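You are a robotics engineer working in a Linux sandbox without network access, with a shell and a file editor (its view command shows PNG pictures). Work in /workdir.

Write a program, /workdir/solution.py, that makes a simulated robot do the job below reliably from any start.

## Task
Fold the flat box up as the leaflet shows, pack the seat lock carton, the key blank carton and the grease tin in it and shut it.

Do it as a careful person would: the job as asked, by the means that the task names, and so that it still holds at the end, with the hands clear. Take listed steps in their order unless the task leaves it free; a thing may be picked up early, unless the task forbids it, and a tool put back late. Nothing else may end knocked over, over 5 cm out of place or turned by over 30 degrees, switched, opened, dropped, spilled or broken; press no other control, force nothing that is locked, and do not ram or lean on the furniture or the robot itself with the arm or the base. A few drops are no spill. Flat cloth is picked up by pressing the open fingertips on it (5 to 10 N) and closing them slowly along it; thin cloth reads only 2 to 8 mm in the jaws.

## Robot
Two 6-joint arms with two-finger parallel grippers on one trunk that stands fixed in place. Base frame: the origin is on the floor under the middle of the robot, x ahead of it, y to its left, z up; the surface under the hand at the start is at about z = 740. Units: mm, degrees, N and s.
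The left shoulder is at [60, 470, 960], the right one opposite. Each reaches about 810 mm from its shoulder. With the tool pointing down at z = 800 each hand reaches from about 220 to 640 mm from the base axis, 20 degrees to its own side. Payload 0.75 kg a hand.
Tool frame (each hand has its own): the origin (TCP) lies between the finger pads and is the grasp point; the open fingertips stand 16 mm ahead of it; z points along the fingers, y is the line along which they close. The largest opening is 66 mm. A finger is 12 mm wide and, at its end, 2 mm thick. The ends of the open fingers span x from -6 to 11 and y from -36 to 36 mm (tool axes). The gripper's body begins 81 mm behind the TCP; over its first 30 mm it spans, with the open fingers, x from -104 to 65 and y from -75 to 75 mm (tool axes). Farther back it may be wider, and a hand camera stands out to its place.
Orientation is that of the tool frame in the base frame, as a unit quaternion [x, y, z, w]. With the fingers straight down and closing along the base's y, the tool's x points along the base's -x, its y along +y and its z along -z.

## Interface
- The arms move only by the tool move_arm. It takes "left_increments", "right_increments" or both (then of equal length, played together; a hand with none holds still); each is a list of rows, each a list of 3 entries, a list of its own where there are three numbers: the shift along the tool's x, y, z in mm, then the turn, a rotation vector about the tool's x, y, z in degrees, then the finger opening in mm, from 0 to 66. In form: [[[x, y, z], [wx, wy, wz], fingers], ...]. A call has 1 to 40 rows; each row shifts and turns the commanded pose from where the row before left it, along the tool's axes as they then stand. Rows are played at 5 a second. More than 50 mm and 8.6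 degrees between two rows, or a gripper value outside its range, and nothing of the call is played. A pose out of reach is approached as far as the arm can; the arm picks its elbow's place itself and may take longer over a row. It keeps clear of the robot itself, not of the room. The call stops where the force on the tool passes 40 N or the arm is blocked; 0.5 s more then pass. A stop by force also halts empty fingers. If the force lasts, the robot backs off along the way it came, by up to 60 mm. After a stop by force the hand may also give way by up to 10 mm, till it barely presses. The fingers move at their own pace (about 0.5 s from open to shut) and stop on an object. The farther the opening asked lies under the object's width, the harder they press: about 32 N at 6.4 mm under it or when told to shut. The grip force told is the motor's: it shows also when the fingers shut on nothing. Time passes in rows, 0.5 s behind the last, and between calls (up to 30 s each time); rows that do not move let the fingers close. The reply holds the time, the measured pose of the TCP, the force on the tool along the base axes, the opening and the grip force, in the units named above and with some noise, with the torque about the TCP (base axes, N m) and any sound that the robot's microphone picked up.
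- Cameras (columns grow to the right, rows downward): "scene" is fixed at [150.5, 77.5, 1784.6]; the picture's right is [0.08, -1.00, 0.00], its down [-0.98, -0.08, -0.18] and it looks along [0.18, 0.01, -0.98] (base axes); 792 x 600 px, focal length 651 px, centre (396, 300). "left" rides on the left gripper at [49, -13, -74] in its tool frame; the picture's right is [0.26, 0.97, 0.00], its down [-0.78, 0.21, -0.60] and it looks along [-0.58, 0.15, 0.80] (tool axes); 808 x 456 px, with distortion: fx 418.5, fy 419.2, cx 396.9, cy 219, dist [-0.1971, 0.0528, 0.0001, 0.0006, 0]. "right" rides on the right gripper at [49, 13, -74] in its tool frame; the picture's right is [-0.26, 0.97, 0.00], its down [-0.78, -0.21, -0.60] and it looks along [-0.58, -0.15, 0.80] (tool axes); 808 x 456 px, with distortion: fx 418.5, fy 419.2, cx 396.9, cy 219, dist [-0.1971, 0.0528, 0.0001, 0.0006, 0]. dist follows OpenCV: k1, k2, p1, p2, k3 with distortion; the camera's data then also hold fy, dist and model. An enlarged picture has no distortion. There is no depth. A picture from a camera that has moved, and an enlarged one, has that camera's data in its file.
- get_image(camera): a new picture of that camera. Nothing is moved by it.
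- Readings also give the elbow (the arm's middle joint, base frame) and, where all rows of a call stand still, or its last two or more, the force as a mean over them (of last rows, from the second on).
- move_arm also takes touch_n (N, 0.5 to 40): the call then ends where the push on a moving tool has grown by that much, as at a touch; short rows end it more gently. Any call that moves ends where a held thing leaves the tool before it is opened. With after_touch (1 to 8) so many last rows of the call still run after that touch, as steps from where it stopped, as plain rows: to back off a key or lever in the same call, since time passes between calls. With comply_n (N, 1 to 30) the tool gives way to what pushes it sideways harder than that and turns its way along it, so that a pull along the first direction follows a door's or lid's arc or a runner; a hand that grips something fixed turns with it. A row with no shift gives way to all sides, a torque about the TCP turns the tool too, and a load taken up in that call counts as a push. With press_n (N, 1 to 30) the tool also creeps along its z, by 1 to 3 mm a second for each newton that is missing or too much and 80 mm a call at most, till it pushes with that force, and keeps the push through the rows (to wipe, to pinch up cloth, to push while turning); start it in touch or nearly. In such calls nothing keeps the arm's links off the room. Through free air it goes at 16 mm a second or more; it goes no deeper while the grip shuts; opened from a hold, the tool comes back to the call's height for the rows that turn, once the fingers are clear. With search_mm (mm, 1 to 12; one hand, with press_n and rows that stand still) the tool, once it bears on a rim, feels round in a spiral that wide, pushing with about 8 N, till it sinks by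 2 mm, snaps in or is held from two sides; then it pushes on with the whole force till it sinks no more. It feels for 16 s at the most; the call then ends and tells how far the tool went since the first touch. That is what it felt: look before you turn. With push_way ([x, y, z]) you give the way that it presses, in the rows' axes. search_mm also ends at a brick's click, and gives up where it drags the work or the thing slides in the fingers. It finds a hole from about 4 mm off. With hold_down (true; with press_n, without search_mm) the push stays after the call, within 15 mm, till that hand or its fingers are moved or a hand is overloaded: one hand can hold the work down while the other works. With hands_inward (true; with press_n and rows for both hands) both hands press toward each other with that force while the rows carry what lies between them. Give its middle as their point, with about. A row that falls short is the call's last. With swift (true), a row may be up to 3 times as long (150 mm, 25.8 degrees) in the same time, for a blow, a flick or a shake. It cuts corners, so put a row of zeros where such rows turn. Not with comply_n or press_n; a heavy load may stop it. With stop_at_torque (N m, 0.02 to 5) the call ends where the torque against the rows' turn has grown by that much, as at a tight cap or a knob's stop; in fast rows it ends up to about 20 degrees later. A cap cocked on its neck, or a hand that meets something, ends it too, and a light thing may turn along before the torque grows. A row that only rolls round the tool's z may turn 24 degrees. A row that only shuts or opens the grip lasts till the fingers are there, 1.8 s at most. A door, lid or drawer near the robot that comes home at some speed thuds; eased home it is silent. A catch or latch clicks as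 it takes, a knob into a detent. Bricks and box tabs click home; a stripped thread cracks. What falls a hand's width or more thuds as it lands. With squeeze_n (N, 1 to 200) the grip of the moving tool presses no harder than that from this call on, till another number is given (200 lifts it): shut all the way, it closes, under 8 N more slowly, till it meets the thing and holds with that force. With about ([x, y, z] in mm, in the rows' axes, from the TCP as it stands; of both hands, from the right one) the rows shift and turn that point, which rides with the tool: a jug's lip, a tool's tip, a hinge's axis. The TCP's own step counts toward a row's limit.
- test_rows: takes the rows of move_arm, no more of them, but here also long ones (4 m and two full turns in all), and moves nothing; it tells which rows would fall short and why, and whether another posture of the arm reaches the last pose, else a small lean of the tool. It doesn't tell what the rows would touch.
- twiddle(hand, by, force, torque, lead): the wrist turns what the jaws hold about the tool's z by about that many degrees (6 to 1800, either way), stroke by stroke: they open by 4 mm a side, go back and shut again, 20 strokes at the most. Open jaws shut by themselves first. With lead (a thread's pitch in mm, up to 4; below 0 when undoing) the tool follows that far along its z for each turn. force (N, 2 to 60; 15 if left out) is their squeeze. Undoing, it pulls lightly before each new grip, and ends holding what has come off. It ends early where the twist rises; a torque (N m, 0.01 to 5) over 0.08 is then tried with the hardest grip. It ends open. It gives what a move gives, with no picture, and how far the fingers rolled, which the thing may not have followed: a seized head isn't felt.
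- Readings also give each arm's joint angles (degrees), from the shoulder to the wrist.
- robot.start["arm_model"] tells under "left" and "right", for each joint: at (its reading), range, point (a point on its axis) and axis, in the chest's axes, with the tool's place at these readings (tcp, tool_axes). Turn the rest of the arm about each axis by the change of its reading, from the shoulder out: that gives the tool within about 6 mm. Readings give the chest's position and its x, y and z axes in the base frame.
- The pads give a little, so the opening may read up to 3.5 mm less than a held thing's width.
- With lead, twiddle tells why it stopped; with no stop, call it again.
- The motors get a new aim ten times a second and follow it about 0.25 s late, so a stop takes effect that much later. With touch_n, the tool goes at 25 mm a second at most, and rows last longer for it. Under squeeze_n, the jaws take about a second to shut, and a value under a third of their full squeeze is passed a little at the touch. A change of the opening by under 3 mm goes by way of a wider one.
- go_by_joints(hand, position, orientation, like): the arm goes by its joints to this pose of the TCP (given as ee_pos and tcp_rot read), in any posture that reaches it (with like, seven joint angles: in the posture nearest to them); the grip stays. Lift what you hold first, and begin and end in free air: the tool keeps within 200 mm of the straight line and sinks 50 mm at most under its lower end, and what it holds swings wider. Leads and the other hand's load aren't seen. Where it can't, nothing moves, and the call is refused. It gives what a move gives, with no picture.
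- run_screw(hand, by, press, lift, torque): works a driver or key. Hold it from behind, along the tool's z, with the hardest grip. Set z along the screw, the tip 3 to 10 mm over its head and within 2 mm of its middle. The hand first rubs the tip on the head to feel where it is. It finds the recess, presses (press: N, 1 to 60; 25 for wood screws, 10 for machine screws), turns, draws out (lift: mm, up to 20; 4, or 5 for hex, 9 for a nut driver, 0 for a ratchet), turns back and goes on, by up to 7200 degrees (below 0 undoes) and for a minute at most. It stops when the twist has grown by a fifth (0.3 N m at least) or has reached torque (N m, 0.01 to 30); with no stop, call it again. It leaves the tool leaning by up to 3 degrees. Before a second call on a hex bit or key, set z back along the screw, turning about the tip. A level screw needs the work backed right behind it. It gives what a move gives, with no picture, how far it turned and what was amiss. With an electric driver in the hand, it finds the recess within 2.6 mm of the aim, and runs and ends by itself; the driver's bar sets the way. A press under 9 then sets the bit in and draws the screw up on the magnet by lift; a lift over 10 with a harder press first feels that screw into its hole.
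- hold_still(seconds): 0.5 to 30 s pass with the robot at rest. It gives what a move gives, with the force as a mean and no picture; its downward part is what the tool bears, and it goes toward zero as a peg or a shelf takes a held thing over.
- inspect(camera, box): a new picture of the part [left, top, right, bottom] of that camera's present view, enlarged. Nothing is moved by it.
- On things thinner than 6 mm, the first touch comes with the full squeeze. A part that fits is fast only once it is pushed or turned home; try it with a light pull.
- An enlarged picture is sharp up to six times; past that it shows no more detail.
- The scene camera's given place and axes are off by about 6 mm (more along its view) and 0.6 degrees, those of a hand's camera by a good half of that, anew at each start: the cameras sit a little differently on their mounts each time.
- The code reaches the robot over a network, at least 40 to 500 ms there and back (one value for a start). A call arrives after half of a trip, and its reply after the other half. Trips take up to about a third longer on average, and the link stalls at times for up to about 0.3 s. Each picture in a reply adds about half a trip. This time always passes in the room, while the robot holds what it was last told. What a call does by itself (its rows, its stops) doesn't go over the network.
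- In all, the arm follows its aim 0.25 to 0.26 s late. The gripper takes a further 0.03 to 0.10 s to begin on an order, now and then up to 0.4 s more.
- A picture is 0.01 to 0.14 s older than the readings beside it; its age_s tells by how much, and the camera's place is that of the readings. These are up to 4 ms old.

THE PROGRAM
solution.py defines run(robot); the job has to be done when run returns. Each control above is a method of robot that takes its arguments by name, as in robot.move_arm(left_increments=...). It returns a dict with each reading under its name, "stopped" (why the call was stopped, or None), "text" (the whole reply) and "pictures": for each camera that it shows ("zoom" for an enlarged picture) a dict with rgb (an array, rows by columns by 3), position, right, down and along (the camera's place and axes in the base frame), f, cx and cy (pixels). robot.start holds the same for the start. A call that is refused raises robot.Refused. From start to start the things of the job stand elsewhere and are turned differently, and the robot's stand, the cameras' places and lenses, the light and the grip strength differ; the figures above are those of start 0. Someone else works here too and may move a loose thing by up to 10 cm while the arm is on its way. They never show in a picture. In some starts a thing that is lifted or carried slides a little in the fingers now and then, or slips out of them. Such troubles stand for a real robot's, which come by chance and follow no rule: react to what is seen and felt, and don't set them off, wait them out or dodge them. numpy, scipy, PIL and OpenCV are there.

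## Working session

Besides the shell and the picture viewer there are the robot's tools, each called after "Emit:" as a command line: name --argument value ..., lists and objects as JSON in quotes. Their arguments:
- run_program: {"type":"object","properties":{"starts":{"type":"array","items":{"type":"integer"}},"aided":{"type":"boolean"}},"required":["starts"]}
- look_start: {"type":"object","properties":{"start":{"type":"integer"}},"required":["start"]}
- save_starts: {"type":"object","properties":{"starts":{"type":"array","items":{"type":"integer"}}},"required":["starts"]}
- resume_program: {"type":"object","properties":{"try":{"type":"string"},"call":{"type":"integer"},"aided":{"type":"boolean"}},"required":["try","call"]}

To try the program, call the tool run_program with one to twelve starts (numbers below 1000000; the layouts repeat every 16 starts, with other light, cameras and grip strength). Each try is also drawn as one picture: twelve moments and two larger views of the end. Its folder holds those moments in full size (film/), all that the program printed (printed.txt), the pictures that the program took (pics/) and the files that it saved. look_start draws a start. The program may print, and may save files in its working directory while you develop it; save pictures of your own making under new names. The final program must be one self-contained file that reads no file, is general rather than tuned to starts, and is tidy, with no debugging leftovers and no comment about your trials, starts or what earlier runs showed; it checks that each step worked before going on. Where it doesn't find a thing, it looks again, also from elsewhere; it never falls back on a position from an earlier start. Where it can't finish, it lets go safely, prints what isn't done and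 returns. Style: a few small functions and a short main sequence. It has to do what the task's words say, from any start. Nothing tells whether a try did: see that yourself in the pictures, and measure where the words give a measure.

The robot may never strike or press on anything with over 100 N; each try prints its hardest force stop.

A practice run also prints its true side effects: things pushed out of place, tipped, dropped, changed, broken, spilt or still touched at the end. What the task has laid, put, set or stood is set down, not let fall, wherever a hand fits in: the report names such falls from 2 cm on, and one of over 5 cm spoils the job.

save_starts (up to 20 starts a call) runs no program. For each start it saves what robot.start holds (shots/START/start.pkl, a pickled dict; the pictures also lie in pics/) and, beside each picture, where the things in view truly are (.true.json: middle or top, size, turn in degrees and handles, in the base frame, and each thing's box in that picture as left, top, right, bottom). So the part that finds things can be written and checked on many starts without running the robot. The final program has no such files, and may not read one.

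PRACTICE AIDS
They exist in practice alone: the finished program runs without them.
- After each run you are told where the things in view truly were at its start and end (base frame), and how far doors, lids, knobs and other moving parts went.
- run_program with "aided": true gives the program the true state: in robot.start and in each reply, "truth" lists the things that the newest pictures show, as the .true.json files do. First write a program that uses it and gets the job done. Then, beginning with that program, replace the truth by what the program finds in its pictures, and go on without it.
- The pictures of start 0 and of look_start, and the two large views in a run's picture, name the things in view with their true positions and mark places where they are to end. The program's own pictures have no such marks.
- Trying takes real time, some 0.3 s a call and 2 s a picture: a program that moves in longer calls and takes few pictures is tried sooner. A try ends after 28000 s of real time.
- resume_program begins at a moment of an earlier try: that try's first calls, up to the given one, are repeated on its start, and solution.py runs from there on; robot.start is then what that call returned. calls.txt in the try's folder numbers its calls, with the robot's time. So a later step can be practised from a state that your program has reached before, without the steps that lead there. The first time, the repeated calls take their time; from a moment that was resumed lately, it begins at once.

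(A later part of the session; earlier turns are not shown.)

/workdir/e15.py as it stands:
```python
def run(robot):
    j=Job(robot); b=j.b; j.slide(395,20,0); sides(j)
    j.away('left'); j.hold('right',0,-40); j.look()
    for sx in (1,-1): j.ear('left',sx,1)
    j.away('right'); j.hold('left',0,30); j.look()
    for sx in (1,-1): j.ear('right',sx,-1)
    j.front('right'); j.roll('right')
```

```bash
cd /workdir; wc sk.py sk2.py e15.py e2[1-6].py; cat sk.py sk2.py
```

```text
  143   620 11629 sk.py
  103   413  8150 sk2.py
    7    24   294 e15.py
    7    21   262 e21.py
   10    33   513 e22.py
    9    32   591 e23.py
    8    28   498 e24.py
    8    25   444 e25.py
    5    13   227 e26.py
  300  1209 22608 total
class Job:
    def __init__(s,robot):
        s.b=Bot(robot,CAL); s.A,s.L='right','left'; s.held=None; s.look('start')
    def look(s,tag=''):
        r=s.b.r.get_image(camera='scene') if not hasattr(s,'C') else None
        if r is not None: s.cam=r['pictures']['scene']
        if r is None:
            uv=project(s.cam,s.W(0,50,0)); r=s.b.r.inspect(camera='scene',box=[int(uv[0]-150),int(uv[1]-112),int(uv[0]+150),int(uv[1]+112)])
        T={SHORT.get(t['name'],t['name']):t for t in r['truth']}; s.T=T
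        if 'box' in T: s.C,s.B=boxpose(T)
        print('   #',tag,s.C[:2],round(np.degrees(np.arctan2(s.B[1,0],s.B[0,0])),1),T.get('box',{}).get('tilt'),' '.join(f"{k}:{t['now']:.0f}" for k,t in sorted(T.items()) if 'now' in t and abs(t['now'])>.6))
    def peek(s,tag=''):
        C,B=s.C,s.B; s.look(tag); s.C,s.B=C,B
    def W(s,*v): return s.C+s.B@np.array(v,float)
    def travel(s,h,p,R,w,z=870):
        b=s.b; p0,R0=b.cmd[h]; top=max(z,p[2])
        b.play({h:b.line((p0,R0),([*p0[:2],max(top,p0[2])],R0),b.w[h])+b.line(([*p0[:2],max(top,p0[2])],R0),([*p[:2],top],R),w,30,6)},True)
        b.play({h:b.line(b.cmd[h],(p+12*UP,R),w,20)+[(p+k*UP,R,w) for k in (5,0)]},True)
    def away(s,h):
        b=s.b; p,R=b.cmd[h]; k=-SIGN[h]
        b.go(h,[p[0],p[1],max(p[2],870)]); b.go(h,[330,k*max(k*p[1],s.C[1]*k+170),900])
    def hold(s,h,x,y,lean=33,F=15):
        b=s.b; R=tool(h,lean,s.B[:,0]); T=s.W(x,y,2.8); s.travel(h,tcp(R,T+6*UP),R,0)
        s.held=h; s.brace=lambda f=0*UP,k=1:(tcp(R,T),R,0,-F*k*UP+f,T)
        b.play({h:[s.brace(k=k) for k in (0,.35,.7,1)]}); b.rep(h,'hold')
    def push(s,h,path):
        return s.b.play({h:path,s.held:[s.brace(-.5*e[3]*[1,1,0]) for e in path]})
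    def finger(s,h,u,lean,w=60):
        R=rot(np.cross(u,UP)*-5.5)@tool(h,lean,u); side=np.sign(R[:,1]@u)
        return lambda T,F=0*UP,w=w:(tcp(R,T,w,side),R,w,F,T)
    def bites(s,h,H,u,L,st,N=13,top=30,Ft=4.5,again=True):
        b=s.b; T0=H+(L+6)*u-1.4*UP
        def edge(a,o,N,Ft):
            T=H+L*arc(u,a)-1.4*arc(u,a+90)-o*UP; T[2]=max(T[2],740); return st(T,-N*arc(u,a)+Ft*arc(u,a+90))
        s.travel(h,*st(T0+5*UP)[:3])
        meet=lambda N:[st(T0),st(T0,-4*UP),st(T0-3*u,-4*UP-2*u),st(T0-6*u,-4*UP-4*u),st(T0-6*u,-3*UP-N*.6*u),st(T0-6*u,-3*UP-N*u)]
        s.push(h,meet(N)); b.rep(h,'edge')
        s.push(h,[edge(top*k,0,N,Ft*min(1,k*1.8)) for k in (.1,.25,.4,.6,.8,1)]); b.rep(h,'bite1'); s.peek()
        s.push(h,[edge(top,0,N*.5,Ft*.5),edge(top,0,0,0),st(edge(top,0,0,0)[4]+12*u),st(T0+10*UP),st(T0+4*UP)]); s.peek()
        if again: s.push(h,meet(8)); b.rep(h,'edge')
        return st,edge
    def fold(s,h,H,u,L,lean,end,N=13,Ft=4.5):
        b=s.b; st,edge=s.bites(h,H,u,L,s.finger(h,u,lean),N,40,Ft); r=L-12
        s.push(h,[edge(a,o,n,f) for a,o,n,f in ((8,4,8,1),(16,5,8,3),(25,5,7,4),(35,5,6,4),(45,5,5,4),(55,6,3,4),(70,8,1,3),(90,12,0,3))]); b.rep(h,'90'); s.peek()
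        face=lambda a,F:st(H+r*arc(u,a)-1.4*arc(u,a+90),F*arc(u,a+90),25)
        s.push(h,[face(a,4) for a in np.linspace(90,end,7)]); b.rep(h,'end'); s.peek()
        s.push(h,[face(a,0) for a in np.linspace(end,55,7)]); b.go(h,b.cmd[h][0]+60*UP); s.look('free')
    def ear(s,h,sx,sy,lean=25,end=140):
        b=s.b; u=s.B[:,0]*sx; v=s.B[:,1]*sy; R=tool(h,lean,u); H=s.W(81.5*sx,65.7*sy,1.4)
        def st(e,F):
            sg=np.interp(e,[-20,0,40,90,140],[70,72,82,76,72]); a=arc(u,sg); n0=-arc(u,sg+90); c,si=cs(e)
            d=c*v-si*n0; n=c*n0+si*v; P=H+19*a+np.interp(e,[0,90,170],[36,42,46])*d+1.4*n
            T=P+n*max(-(FINGERS(30)@R.T)@n); return (T-R@[TIPX,0,TIPZ],R,0,-F*n,T)
        s.travel(h,*st(-20,0)[:3])
        s.push(h,[st(e,1.2) for e in (-10,0,15,30,45,60,75,90)]); b.rep(h,'90'); s.peek()
        s.push(h,[st(e,1.2) for e in np.linspace(100,end,4)]); b.rep(h,'end'); s.peek()
        s.push(h,[st(e,0) for e in np.linspace(end,55,5)]); b.go(h,b.cmd[h][0]+60*UP); s.look('ear')
    def across(s,y,z,lean,side,w,F=(0,0)):
        R=s.B@Rx(lean)@DOWN; T=s.W(0,y,z); return T-R@[TIPX,side*w/2,TIPZ],R,w,s.B@[0,*F],T
    def front(s,h):
        b=s.b; Y=s.B[:,1]; R=s.B@Rx(8)@DOWN
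        s.bites(h,s.W(0,-111,1.4),-Y,56,lambda T,F=0*UP:(tcp(R,T,60,-1),R,60,F,T),13,36,4.5,False)
        def O(a,r,o,lean,w,F): c,si=cs(a); return s.across(-118-r*c-1.4*si,3.5+r*si-1.4*c-o,lean,-1,w,F)
        s.push(h,[s.across(-168,6,5,-1,40)]+[O(*a) for a in ((20,49,10,5,40,(2,0)),(30,49,11,3,35,(4,.5)),(42,49,11,0,30,(4,0)),(56,49,12,-3,25,(4,-1)),(72,49,13,-6,25,(3.5,-1.5)),(90,49,14,-8,25,(3,-1.5)))]); b.rep(h,'90'); s.peek()
        s.push(h,[O(a,36,0,l,25,(3*cs(a)[1],3*cs(a)[0]-1)) for a,l in ((102,-6),(114,-3),(126,0),(138,3))]); b.rep(h,'138'); s.peek()
        s.push(h,[O(a,38,0,5,35,(0,0)) for a in (120,100,80,60,45)]+[s.across(-165,25,10,-1,60)]); s.look('hook')
    def roll(s,h):
        b=s.b; O=lambda y,z,F=(0,0),lean=35,w=66:s.across(y,z,lean,-1,w,F)
        b.play({h:b.line(b.cmd[h],O(-150,9)[:2],66)+[O(-140,5),O(-130,3),O(-122,2.5,(1,0))]}); b.rep(h,'under'); s.peek()
        def pt(a,r): c,si=cs(a); return -69.1-r*c-1.4*si,1.4+r*si-1.4*c
        s.push(h,[O(*pt(a,r),f) for a,r,f in ((3,49,(4,1)),(6,47,(4,2.5)),(12,45,(3.5,3)),(20,42,(3,3)),(30,39,(2.5,3)))]); b.rep(h,'30'); s.peek()
        s.push(h,[O(*pt(a,37),(2.5*cs(a)[1]+1,3*cs(a)[0]),l) for a,l in ((42,32),(54,28),(66,24),(78,20))]); b.rep(h,'78'); s.peek()
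        s.push(h,[O(*pt(a,37),lean=20) for a in (64,50,36)]+[O(-112,24,lean=20),O(-124,26,lean=20),O(-130,45,lean=20),O(-138,66,lean=22),O(-146,84,lean=25),O(-175,90,lean=25,w=52),O(-182,70,lean=25,w=52),O(-178,56,lean=25,w=52)]); s.look('raised')
        def I(a,eta,r,lean,gap,F):
            c,si=cs(a+eta); c2,s2=cs(a+min(.8*eta,90)); y=-69.1-46.9*cs(a)[0]-6.9*c2-r*c-1.4*si; z=1.4+46.9*cs(a)[1]+6.9*s2+r*si-1.4*c
            w=((y+69.1)*cs(a)[1]+(z-1.4)*cs(a)[0]+1.4+gap)/cs(a+lean-90)[0]
            return s.across(y,z,lean,1,min(w,52),(F*si,F*c))
        s.push(h,[I(*a) for a in ((36,62,36,25,20,0),(44,72,36,25,15,1),(52,81,36,25,10,1.5),(60,90,37,24,6,2),(68,102,37,20,4,3))]); b.rep(h,'68'); s.peek()
        s.push(h,[I(*a) for a in ((72,107,37,18,3,4),(75,112,37,17,2,5))]); b.rep(h,'75'); s.peek()
        g=s.held; b.play({g:[s.brace(k=k) for k in (.6,.2,-.1)]}); p,R=b.cmd[g]; b.go(g,p+70*UP+50*s.B[:,1])
        b.play({h:[I(*a) for a in ((79,118,36,13,1,5),(82,125,36,9,0,5))]}); b.rep(h,'125'); s.peek()
        b.play({h:[I(*a) for a in ((85,132,35,7,0,5),(87,140,35,5,0,4))]}); b.rep(h,'140'); s.peek()
        b.play({h:[I(*a) for a in ((90,150,34,3,0,3),(90,160,34,1,0,2),(90,172,34,0,0,1))]}); b.rep(h,'172'); s.peek()
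        p,R=b.cmd[h]; b.play({h:[(p,R,0)]*3}); b.rep(h,'squeeze'); s.peek()
        b.play({h:[(p,R,24)]*3}); s.peek(); b.go(h,p+70*UP); s.look('rolled')
    def slide(s,x,y,yaw,pts=((0,-60),(0,150)),lean=20,F=8):
        b=s.b; y0=np.degrees(np.arctan2(s.B[1,0],s.B[0,0])); hs=dict(zip((s.A,s.L),pts)); Rs={h:tool(h,lean,[1,0,0]) for h in hs}
        def st(h,k,f,z=0):
            at=lambda k:s.C+k*(np.array([x,y,740])-s.C)+Rz(y0+k*(yaw-y0))@[*hs[h],2.8+z]; T=at(k); v=at(k+.01)-T
            return (tcp(Rs[h],T),Rs[h],0,-f*UP+max(f,0)*.55*v/np.linalg.norm(v),T)
        for h in hs: s.travel(h,*st(h,0,0,6)[:3])
        n=int(np.hypot(x-s.C[0],y-s.C[1])/8+abs(yaw-y0)/3)+2
        b.play({h:[st(h,0,0),st(h,0,F/2)]+[st(h,k,F) for k in np.linspace(0,1,n)] for h in hs}); b.rep('left'); b.rep('right'); s.peek()
        b.play({h:[st(h,1,f) for f in np.linspace(F,-2,6)]+[st(h,1,0,z) for z in (5,20,40)] for h in hs}); s.look('slid')
def arc(u,a): c,s=cs(a); return c*u+s*UP
def FINGERS(t): return np.array([(x,y*(1.5+.456*k),-k) for k in (0,t) for x in (-5-.4*k,5+.18*k) for y in (1,-1)])
def sides(j):
    for sx in (1,-1):
        j.away('left'); j.hold('right',-45*sx,-10); j.fold('left',j.W(81.5*sx,15,1.4),j.B[:,0]*sx,47,33,142)
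def release(s):
    b=s.b; g=s.held; b.play({g:[s.brace(k=k) for k in (.6,.2,-.1)]}); b.go(g,b.cmd[g][0]+70*UP)
def lift(s,h):
    b=s.b; O=lambda y,z,F=(0,0),lean=35,w=66:s.across(y,z,lean,-1,w,F)
    b.play({h:b.line(b.cmd[h],O(-150,9)[:2],66)+[O(-140,5),O(-130,3),O(-122,2.5,(1,0))]}); b.rep(h,'under')
    def pt(a,r): c,si=cs(a); return -69.1-r*c-1.4*si,1.4+r*si-1.4*c
    s.push(h,[O(*pt(a,r),f) for a,r,f in ((3,49,(4,1)),(6,47,(4,2.5)),(12,45,(3.5,3)),(20,42,(3,3)),(30,39,(2.5,3)))]); b.rep(h,'30'); s.peek()
    s.push(h,[O(*pt(a,37),(3*cs(a)[1]+1,3*cs(a)[0]-1),l) for a,l in ((42,32),(54,29),(66,26),(78,24),(90,24),(102,24))]); b.rep(h,'100'); s.peek()
    s.push(h,[O(*pt(a,r),lean=22) for a,r in ((95,46),(82,50),(68,54),(56,58))]+[O(-110,60,lean=22),O(-116,78,lean=20),O(-120,100,lean=18),O(-124,125,lean=18),O(-175,125,lean=25,w=52)]); s.look('raised')
def earhold(s,h,lean=68,F=6):
    b=s.b; R0=tool(h,lean,s.B[:,0]); C,B=s.C,s.B
    def st(a,c,za,zc,Fa,Fc,y=81,f=0*UP):
        P,Q=[C+B@[k*(81.5-57*cs(e-50.3)[1]),y,1.4+57*cs(e-50.3)[0]+z] for k,e,z in ((-1,a,za),(1,c,zc))]
        y=Q-P; w=np.linalg.norm(y)-50; R=hand(R0[:,2],y*np.sign(y@R0[:,1])); T=(P+Q)/2
        return T-R@[17.3,0,-37],R,min(w,66),f-(Fa+Fc)*UP,(P*(Fa+1e-3)+Q*(Fc+1e-3))/(Fa+Fc+2e-3)
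    b.go(h,st(66,86,50,63,0,0)[0],st(66,86,0,14,0,0)[1],66); b.go(h,st(66,86,10,24,0,0)[0]); b.rep(h,'over'); s.peek('over')
    b.play({h:[st(66,86,z,z+14,f,0) for z,f in ((5,0),(1,1),(0,3))]}); b.rep(h,'touch'); s.peek()
    b.play({h:[st(66+k*20,86-k*20,0,14-k*9,3,0) for k in (.25,.5,.75,1)]}); b.rep(h,'one'); s.peek()
    b.play({h:[st(86,66,0,z,3,f) for z,f in ((2,0),(0,1),(0,3))]}); b.rep(h,'touch'); s.peek()
    b.play({h:[st(86,e,0,0,3,3,y) for e,y in ((71,80),(76,79),(81,78),(86,77))]}); b.rep(h,'two'); s.peek()
    b.play({h:[st(e,e,0,0,f/2,f/2,y) for e,y,f in ((90,76,6),(94,75,6),(97,74,F))]}); b.rep(h,'full'); s.peek()
    s.held=h; s.brace=lambda f=0*UP,k=1:st(97,97,0,0,F*k/2,F*k/2,74,f)
def roll2(s,h):
    b=s.b
    def I(a,eta,r,lean,gap,F,up=0):
        c,si=cs(a+eta); c2,s2=cs(a+min(.8*eta,90)); y=-69.1-46.9*cs(a)[0]-6.9*c2-r*c-1.4*si; z=1.4+46.9*cs(a)[1]+6.9*s2+r*si-1.4*c+up
        w=((y+69.1)*cs(a)[1]+(z-1.4)*cs(a)[0]+1.4)/cs(a+lean-90)[0]
        if lean<5:
            d=np.array([-70.5-y,48.5-z]); cl,sl=cs(lean); w=max(w,-d@[cl,sl]-.096*max(0,d@[-sl,cl]))
        return s.across(y,z,lean,1,min(w+gap,52),(F*si,F*c))
    s.travel(h,*s.across(-130,68,25,1,52)[:3])
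    s.push(h,[s.across(-115,69,25,1,52)]+[I(*a) for a in ((42,55,33,25,30,0),(49,62,33,25,20,1),(56,68,34,25,15,1.5),(63,74,34,25,10,2),(70,79,35,24,6,2.5),(76,84,36,20,4,3))]); b.rep(h,'74'); s.peek()
    s.push(h,[I(*a) for a in ((82,92,37,14,3,3),(88,100,37,8,2,3))]); b.rep(h,'100'); s.peek()
    b.play({h:[I(*a) for a in ((90,112,36,3,0,3),(90,125,36,-2,-1,3))]}); b.rep(h,'125'); s.peek()
    def J(y,z,lean,gap,F):
        d=np.array([-70.5-y,48.5-z]); cl,sl=cs(lean); return s.across(y,z,lean,1,-d@[cl,sl]-.096*d@[-sl,cl]+gap,(0,-F))
    b.play({h:[J(*a) for a in ((-37,24,-4,-1,5),(-41,20,-6,-1,7),(-44,17,-6,-1,8))]}); b.rep(h,'in'); s.peek()
    b.play({h:[J(*a) for a in ((-44,12,-6,-1,10),(-44,7,-6,-1,12),(-44,2.8,-6,-1,12))]}); b.rep(h,'down'); s.peek()
    b.play({h:[J(*a) for a in ((-48,2.8,-6,-1,6),(-52,2.8,-6,-1,4))]}); b.rep(h,'52'); s.peek()
    b.play({h:[J(*a) for a in ((-55,2.8,-6,-2,4),(-58,2.8,-6,-3,4))]}); b.rep(h,'58'); s.peek()
    b.play({h:[J(*a) for a in ((-63,2.8,-6,-4,4),)*2]}); b.rep(h,'63'); s.peek()
    b.play({h:[J(*a) for a in ((-60,2.8,-6,0,4),)*3]}); b.rep(h,'ease'); s.peek()
    b.play({h:[J(*a) for a in ((-56,2.8,-6,1,4),)*3]}); b.rep(h,'ease'); s.peek()
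    p,R=b.cmd[h]; b.play({h:[(p,R,30)]*3}); s.peek(); b.go(h,p+70*UP); s.look('rolled')
def hold(s,h,x,y,z=2.8,lean=33,F=15,w=0,R=None):
    b=s.b; R=tool(h,lean,s.B[:,0]) if R is None else R; T=s.W(x,y,z); s.travel(h,tcp(R,T+6*UP),R,w)
    s.held=h; s.brace=lambda f=0*UP,k=1:(tcp(R,T),R,w,-F*k*UP+f,T)
    b.play({h:[s.brace(k=k) for k in (0,.35,.7,1)]}); b.rep(h,'hold')
def ear2(s,h,sx,end=174,lean=22):
    b=s.b; u=s.B[:,0]*sx; v=s.B[:,1]; R=tool(h,lean,u); H=s.W(81.5*sx,65.7,1.4)
    def st(e,F,o=0):
        c,si=cs(e); d=c*v-si*u; n=c*u+si*v; P=H+20*UP+np.interp(e,[90,170],[40,44])*d+(1.4+o)*n
        T=P+n*max(-(FINGERS(28)@R.T)@n); return (T-R@[TIPX,0,TIPZ],R,0,-F*n,T)
    s.travel(h,*st(62,0,6)[:3])
    s.push(h,[st(e,1.5) for e in np.linspace(70,end,9)]+[st(end,3)]); b.rep(h,'end'); s.peek()
    s.push(h,[st(e,0,2) for e in np.linspace(end,80,6)]); b.go(h,b.cmd[h][0]+60*UP); s.look('ear')
def drag(s,h,x,y,yaw):
    b=s.b; C,y0=s.C,np.degrees(np.arctan2(s.B[1,0],s.B[0,0]))
    def st(k,w,z=0):
        B=Rz(y0+k*(yaw-y0)); R=B@Rx(3)@DOWN; return C+k*(np.array([x,y,740])-C)+B@[0,-65.7,42+z]-R@[TIPX,0,0],R,w
    s.travel(h,*st(0,30)); b.play({h:[st(0,0)]*2},squeeze_n=12); b.rep(h,'grip'); s.peek()
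    n=int(np.hypot(x-C[0],y-C[1])/15+abs(yaw-y0)/4)+2
    b.play({h:[st(k,0) for k in np.linspace(0,1,n)]}); b.rep(h,'drag'); s.peek()
    b.play({h:[st(1,30),st(1,30,20),st(1,30,45)]},squeeze_n=200); s.look('dragged')
def item(s,name):
    r=s.b.r.get_image(camera='scene'); t=[t for t in r['truth'] if t['name']==name][0]; print(t); return np.array(t['centre']),t['yaw'],t['size']
def carry(s,h,c,yaw,size,to,yaw2,lean=15):
    b=s.b
    def st(c,yaw,w,z=0):
        y=Rz(yaw)[:,1]; R=tool(h,lean,y); return np.array([c[0],c[1],c[2]+z])-R@[TIPX,0,TIPZ-7],R,w
    s.travel(h,*st(c,yaw,60)); b.play({h:[st(c,yaw,0)]*2},squeeze_n=15); b.rep(h,'grip')
    s.travel(h,*st(to,yaw2,0,2)); b.play({h:[st(to,yaw2,0),st(to,yaw2,size[1]+12),st(to,yaw2,size[1]+12,30),st(to,yaw2,size[1]+12,70)]},squeeze_n=200)
def wing(s,h,sx,end=176):
    b=s.b; u=s.B[:,0]*sx; H=s.W(76.9*sx,198,1.4); L=39.1; r=29
    st,edge=s.bites(h,H,u,L,s.finger(h,u,33),14,42,5.5)
    s.push(h,[edge(a,o,n,f) for a,o,n,f in ((8,4,8,1),(16,5,8,3),(25,5,7,4),(35,5,6,4),(45,5,5,4),(55,6,3,4),(70,8,1,3),(90,10,0,3))]); b.rep(h,'90'); s.peek()
    face=lambda a,F:st(H+r*arc(u,a)-1.4*arc(u,a+90),F*arc(u,a+90),25)
    s.push(h,[face(a,4) for a in np.linspace(90,end,8)]+[face(end,6)]); b.rep(h,'end'); s.peek()
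    s.push(h,[face(a,0) for a in np.linspace(end,70,7)]); b.go(h,b.cmd[h][0]+60*UP); s.look('free')
def flap(s,h,end=100):
    b=s.b; u=s.B[:,1]; H=s.W(0,244,1.4); L=38.6
    def st(T,F=0*UP,w=60,lean=8): R=s.B@Rx(-lean)@DOWN; return tcp(R,T,w,1),R,w,F,T
    s.bites(h,H,u,L,st,11,42,5)
    def edge(a,o,N,Ft):
        T=H+L*arc(u,a)-1.4*arc(u,a+90)-o*UP; T[2]=max(T[2],740); return st(T,-N*arc(u,a)+Ft*arc(u,a+90),np.interp(a,[20,70],[60,25]),np.interp(a,[30,90],[8,20]))
    s.push(h,[edge(a,o,n,f) for a,o,n,f in ((8,4,8,1),(16,5,8,3),(25,5,7,4),(35,5,6,4),(45,5,5,4),(55,6,3,4),(70,8,1,3),(90,10,0,3),(end,10,0,3))]); b.rep(h,'end'); s.peek()
    s.push(h,[edge(a,8,0,0) for a in np.linspace(end,35,6)]); b.go(h,b.cmd[h][0]+60*UP); s.look('free')
def chain(back,lid,flap=None,d=0,n=1.4):
    p=np.array([69.2,1.4])+47*np.array(cs(back)); a=back+lid
    if flap is not None: p=p+127.8*np.array(cs(a)); a+=flap
    c,si=cs(a); return p+d*np.array([c,si])+n*np.array([si,-c]),np.array([-si,c])
def shove(s,h,back,lid,d,n,lean,F):
    R=tool(h,lean,s.B[:,0]); p,v=chain(back,lid,None,d,n); T=s.W(0,*p); v=s.B@[0,*v]
    x=TIPX+5*np.clip((R[:,0]@v)*4,-1,1); return T-R@[x,0,TIPZ],R,0,F*v,T
def rise(s,h):
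    b=s.b; P=lambda *a:shove(s,h,*a)
    s.travel(h,*P(0,0,175,-17,55,0)[:3])
    s.push(h,[P(*a) for a in ((0,0,155,-16,55,0),(0,0,142,-15,55,.5),(4,3,138,-9,56,1),(10,6,134,-4,58,1),(18,8,130,0,60,1),(28,8,124,2,63,1),(38,8,118,2,65,1))]); b.rep(h,'38'); s.peek()
    s.push(h,[P(a,7,112,1.4,l,1) for a,l in ((48,65),(58,62),(68,59),(78,56),(88,53),(93,50))]); b.rep(h,'93'); s.peek()
    s.push(h,[P(a,0,118,1.4,l,0) for a,l in ((90,53),(80,56),(70,59),(60,62),(50,65),(40,65))]+[P(38,0,150,5,65,0)]); s.look('risen')
def grip(s,h,w,**kw):
    b=s.b; b.last=b.r.move_arm(**{h+'_increments':[[[0,0,0],[0,0,0],w]]},**kw); b.w[h]=w
def place(s,h,name,x,y,turn,leans=(-20,-10,0,10,20)):
    b=s.b; c,yaw,size=item(s,name); by=np.degrees(np.arctan2(s.B[1,0],s.B[0,0]))+turn; to=s.W(x,y,2.8+size[2]/2); best=None
    def st(c,yaw,lean,w,z=0):
        R=Rz(yaw)@Ry(lean)@DOWN; return c+z*UP-R@[TIPX,0,TIPZ-4],R,w
    ys=(by,) if 'tin' in name else (yaw,yaw+180)
    _,y1,y2,lean=max((min(margin(h,*st(c,y1,l,0)[:2]),margin(h,*st(to,y2,l,0)[:2]),20)-abs(l)*.3-abs(ik(h,*st(c,y1,0,0)[:2])[5])*.01,y1,y2,l) for y1 in ys for y2 in (by,) for l in leans); print(_,y1,y2,lean)
    s.travel(h,*st(c,y1,lean,62)); grip(s,h,0,squeeze_n=15); b.rep(h,'grip')
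    s.travel(h,*st(to,y2,lean,0,1),z=940); b.play({h:[st(to,y2,lean,0,-1)]}); b.rep(h,'set')
    grip(s,h,size[1]+6); b.rep(h,'open'); s.peek(); b.play({h:[st(to,y2,lean,size[1]+8,z) for z in (0,20,50,90,130)]},squeeze_n=200); item(s,name)
def rise(s,h):
    b=s.b
    def st(back,fl,w,d=26,pull=0):
        p,v=chain(back,min(back*.3,5),fl,d,0); R=s.B@Rx(back+min(back*.3,5)+fl-90)@DOWN; T=s.W(0,*p); c,si=cs(back)
        return T-R@[TIPX,0,TIPZ-8],R,w,s.B@[0,pull*c-si*min(pull,1),pull*si+c*min(pull,1)],T
    s.travel(h,*st(0,46,22,62)[:3]); b.go(h,st(0,46,22)[0],step=12); grip(s,h,0); b.rep(h,'grip'); s.peek()
    s.push(h,[st(a,f,0,26,1.5) for a,f in ((3,46),(8,46),(14,46),(22,46),(30,46))]); b.rep(h,'30'); s.peek()
    s.push(h,[st(a,f,0,26,1.5) for a,f in ((38,46),(46,44),(54,40),(62,34),(70,28))]); b.rep(h,'70'); s.peek()
    s.push(h,[st(a,f,0,26,0) for a,f in ((62,36),(54,44),(46,52),(38,52),(32,50))]); grip(s,h,25); s.peek()
    b.go(h,st(32,50,25,75)[0]); s.look('risen')
def shut(s,h,g):
    b=s.b; P=lambda *a:shove(s,h,*a)
    s.travel(h,*P(22,0,175,8,65,0)[:3],z=960)
    s.push(h,[P(*a) for a in ((20,0,150,8,65,0),(20,0,115,8,65,0),(28,2,112,4,65,.3),(38,3,110,2,65,.5),(48,4,108,1.4,65,.7),(58,5,106,1.4,62,.8))]); b.rep(h,'58'); s.peek()
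    s.push(h,[P(a,l,102,1.4,e,1) for a,l,e in ((68,6,59),(78,7,56),(86,8,53),(91,12,50),(90,22,48),(90,32,48))]); b.rep(h,'32'); s.peek()
    s.push(h,[P(89,l,d,1.4,e,1) for l,d,e in ((42,96,48),(49,93,49),(55,90,50))]); b.rep(h,'60'); s.peek()
def tuck(s,h,g):
    b=s.b
    def st(a,fl,d,lean,back=85,n=1.4,k=1,down=0,w=31):
        R=s.B@Rx(lean)@DOWN; p,v=chain(back,a-back,fl,d,n); T=s.W(0,*p); Fn=k*.12*np.clip((fl-42)/48,0,1)/d*1000; Ft=k*(120-Fn*(d+128*cs(fl)[0]))/(128*cs(fl)[1])
        return T-R@[TIPX,-w/2,TIPZ-1],R,w,s.B@[0,*(Fn*v+Ft*np.array([v[1],-v[0]]))]-down*UP,T
    b.go(h,b.cmd[h][0]+s.B@[0,-45,25]); b.go(h,st(144,41,28,40,89,24)[0]+s.B@[0,-35,0],st(144,41,28,40)[1],31); b.go(h,st(144,41,28,40,89,13)[0]); b.rep(h,'over'); s.peek()
    b.play({h:[st(144,41,28,40,89,6,0),st(144,44,28,40,89,1.4,.3),st(145,50,28,40,88,1.4,.6),st(146,57,28,40,86)]}); b.rep(h,'57'); s.peek()
    Rg=tool(g,45,s.B[:,0]); back=lambda y,z,F=0*UP:(s.W(0,y,z)-Rg@[-2,0,TIPZ],Rg,50,F,s.W(0,y,z))
    b.go(g,b.cmd[g][0]+s.B@[0,25,20]); b.go(g,back(95,85)[0],Rg,50); b.go(g,back(82,40)[0]); b.go(g,back(73,36)[0]); b.rep(g,'back'); s.peek()
    def both(P):
        b.play({h:P,g:[back(72,36,-.7*e[3]*[1,1,0]) for e in P]}); b.rep(h); b.rep(g); s.peek()
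    both([st(*a) for a in ((146,67,27,35),(146,77,26,30),(146,87,25,25),(146,97,24,22),(146,106,24,20))])
    both([st(a,f,24,l,down=.5) for a,f,l in ((151,106,24),(156,106,29),(160,105,33))])
    both([st(a,f,24,l,down=.8) for a,f,l in ((164,103,37),(168,100,40))])
    def top(a,lean,F,Fy=0,w=48,n=1.4):
        R=s.B@Rx(lean)@DOWN; T=s.W(0,*chain(86,a-86,None,104,n)[0]); return T-R@[TIPX,w/2,TIPZ],R,w,s.B@[0,Fy,-F],T
    both([top(*a) for a in ((168,32,2,3,33),(168,24,2,1.5,37),(168,15,2,0,42),(168,6,2,0))])
    both([top(*a) for a in ((172,3,3),(176,0,4),(180,0,5),(183,0,7))])
    both([top(*a) for a in ((182,0,3),(180,0,0),(180,0,0,0,48,10),(180,0,0,0,48,40))])
    b.go(g,b.cmd[g][0]+s.B@[0,30,40]); s.look('shut'); b.last=b.r.hold_still(seconds=20); s.look('later')
```

```bash
cd /workdir; for f in e15.py e21.py e22.py e24.py e25.py e26.py; do echo "## $f"; cat $f; done; cat tv1.py
```

```text
## e15.py
def run(robot):
    j=Job(robot); b=j.b; j.slide(395,20,0); sides(j)
    j.away('left'); j.hold('right',0,-40); j.look()
    for sx in (1,-1): j.ear('left',sx,1)
    j.away('right'); j.hold('left',0,30); j.look()
    for sx in (1,-1): j.ear('right',sx,-1)
    j.front('right'); j.roll('right')
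## e21.py
def run(robot):
    j=Job(robot); b=j.b
    for h in SIGN: b.resync(h)
    j.away('right'); j.hold('left',0,35); j.look()
    j.front('right'); lift(j,'right'); release(j); j.look()
    earhold(j,'left'); j.look(); roll2(j,'right')
    release(j); j.look('end')
## e22.py
def run(robot):
    j=Job(robot); b=j.b
    b.resync('left',[0,30,30]); b.resync('right')
    j.away('left'); hold(j,'right',0,-66,50,33,12,60); j.look()
    for sx in (1,-1): ear2(j,'left',sx)
    j.away('left'); release(j); j.away('right'); park(b,'right')
    c,yaw,size=item(j,'key blank carton'); carry(j,'right',c,yaw,size,[450,-380,c[2]],yaw)
    j.look(); drag(j,'right',395,-110,0)
    for sx in (1,-1):
        hold(j,'right',-35*sx,182,lean=35); wing(j,'left',sx); j.away('left'); release(j); j.look()
## e24.py
def run(robot):
    j=Job(robot); b=j.b
    b.resync('left'); b.resync('right')
    hold(j,'right',0,15,F=11,R=j.B@Rx(19)@DOWN); j.look(); rise(j,'left'); release(j); park(b,'left'); park(b,'right'); j.look()
    place(j,'right','seat lock carton',0,36,0); park(b,'right')
    place(j,'right','key blank carton',-33,-20,0); park(b,'right')
    place(j,'left','grease tin',30,-17,90,(20,-20)); park(b,'left'); j.look('packed')
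    hold(j,'right',0,-66,50,45,12,60); j.look(); shut(j,'left','right')
## e25.py
def run(robot):
    j=Job(robot); b=j.b
    b.resync('left'); b.resync('right')
    place(j,'right','seat lock carton',0,36,0); park(b,'right')
    place(j,'right','key blank carton',36,-20,0); park(b,'right')
    place(j,'left','grease tin',-33,-17,90,(20,-20)); park(b,'left'); j.look('packed')
    hold(j,'right',0,-66,50,45,12,60); j.look(); shut(j,'left','right')
    tuck(j,'right','left'); park(b,'left'); park(b,'right'); j.look('end')
## e26.py
def run(robot):
    j=Job(robot); b=j.b
    b.resync('left'); b.resync('right')
    hold(j,'right',0,-63,50,45,14,60); j.look(); shut(j,'left','right')
    tuck(j,'right','left'); park(b,'left'); park(b,'right'); j.look('end')
import pickle,time,sys
for f in ('a_arms','b_vision'): exec(open(f'src/{f}.py').read())
np.set_printoptions(precision=1,suppress=True,linewidth=200)
L=pickle.load(open('lay.pkl','rb'))
for s in range(16):
    st=pickle.load(open(f'shots/{s}/start.pkl','rb')); x,y,a=L[s]['box']; t=time.time()
    stand=Stand(); v=Shot(stand,st)
    box,sc=max((locate([v],Box(lid,dict(x=410,y=0)),90) for lid in (1,-1)),key=lambda r:r[1])
    t1=time.time()-t
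    for reach in (8,4,2):
        e=find_edges(v,box,reach); box=adjust({v:e},box,reach/2)
    d=box.origin[:2]-(x,y); da=(box['yaw']-a+90)%180-90; o=''
    for it,k in zip(ITEMS,('tin','yel','blue')):
        f=find_item(v,it)
        if f is None: o+=f' {k} -'
        else:
            p=box.origin+turn(da*Z)@(np.r_[L[s][k][:2],740]-[x,y,740]); o+=f' {k} {f.place-p} {0 if it.round else (f.yaw-da-L[s][k][2]+90)%180-90:.1f}'
    print(s,box.lid,f'{sc:.2f}',d,f'{da:.1f}',len(e.chosen),f'{np.median(abs(e.misses(v.camera,box))):.2f} t {t1:.1f}',o)
```

```bash
cd /workdir; ls runs/054_start0 runs/054_start0/pics | head -40; head -12 runs/054_start0/calls.txt | cut -c1-200; tail -3 runs/054_start0/calls.txt | cut -c1-200; cat runs/054_start0/pics/$(ls runs/054_start0/pics | grep json | head -1); df -h /workdir | tail -1; du -sh runs
```

```text
runs/054_start0:
calls.txt
film
film.png
pics
printed.txt
solution.py

runs/054_start0/pics:
437_zoom.json
437_zoom.png
438_scene.json
438_scene.png
450_zoom.json
450_zoom.png
454_zoom.json
454_zoom.png
456_zoom.json
456_zoom.png
458_zoom.json
458_zoom.png
463_zoom.json
463_zoom.png
465_zoom.json
465_zoom.png
470_zoom.json
470_zoom.png
472_zoom.json
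472_zoom.png
474_zoom.json
474_zoom.png
476_zoom.json
476_zoom.png
478_zoom.json
478_zoom.png
480_zoom.json
480_zoom.png
482_zoom.json
482_zoom.png
484_zoom.json
1 0.1 s get_image
2 5.4 s move_arm
3 10.6 s move_arm
4 14.2 s move_arm
5 14.3 s inspect
6 16.8 s move_arm
7 16.9 s inspect
8 18.4 s move_arm
9 19.8 s move_arm
10 23.0 s move_arm
11 24.5 s move_arm
12 28.3 s move_arm
429 599.0 s move_arm
430 603.9 s move_arm
431 604.0 s inspect
{"position": [150.5, 77.5, 1784.6], "right": [0.0781, -0.9969, 0.0], "down": [-0.9813, -0.0769, -0.1762], "along": [0.1757, 0.0138, -0.9843], "f": 1717.7, "cx": 311.5, "cy": 384.5, "age_s": 0.108}/dev/vda        252G  2.3G   79G   3% /
837M	runs
```

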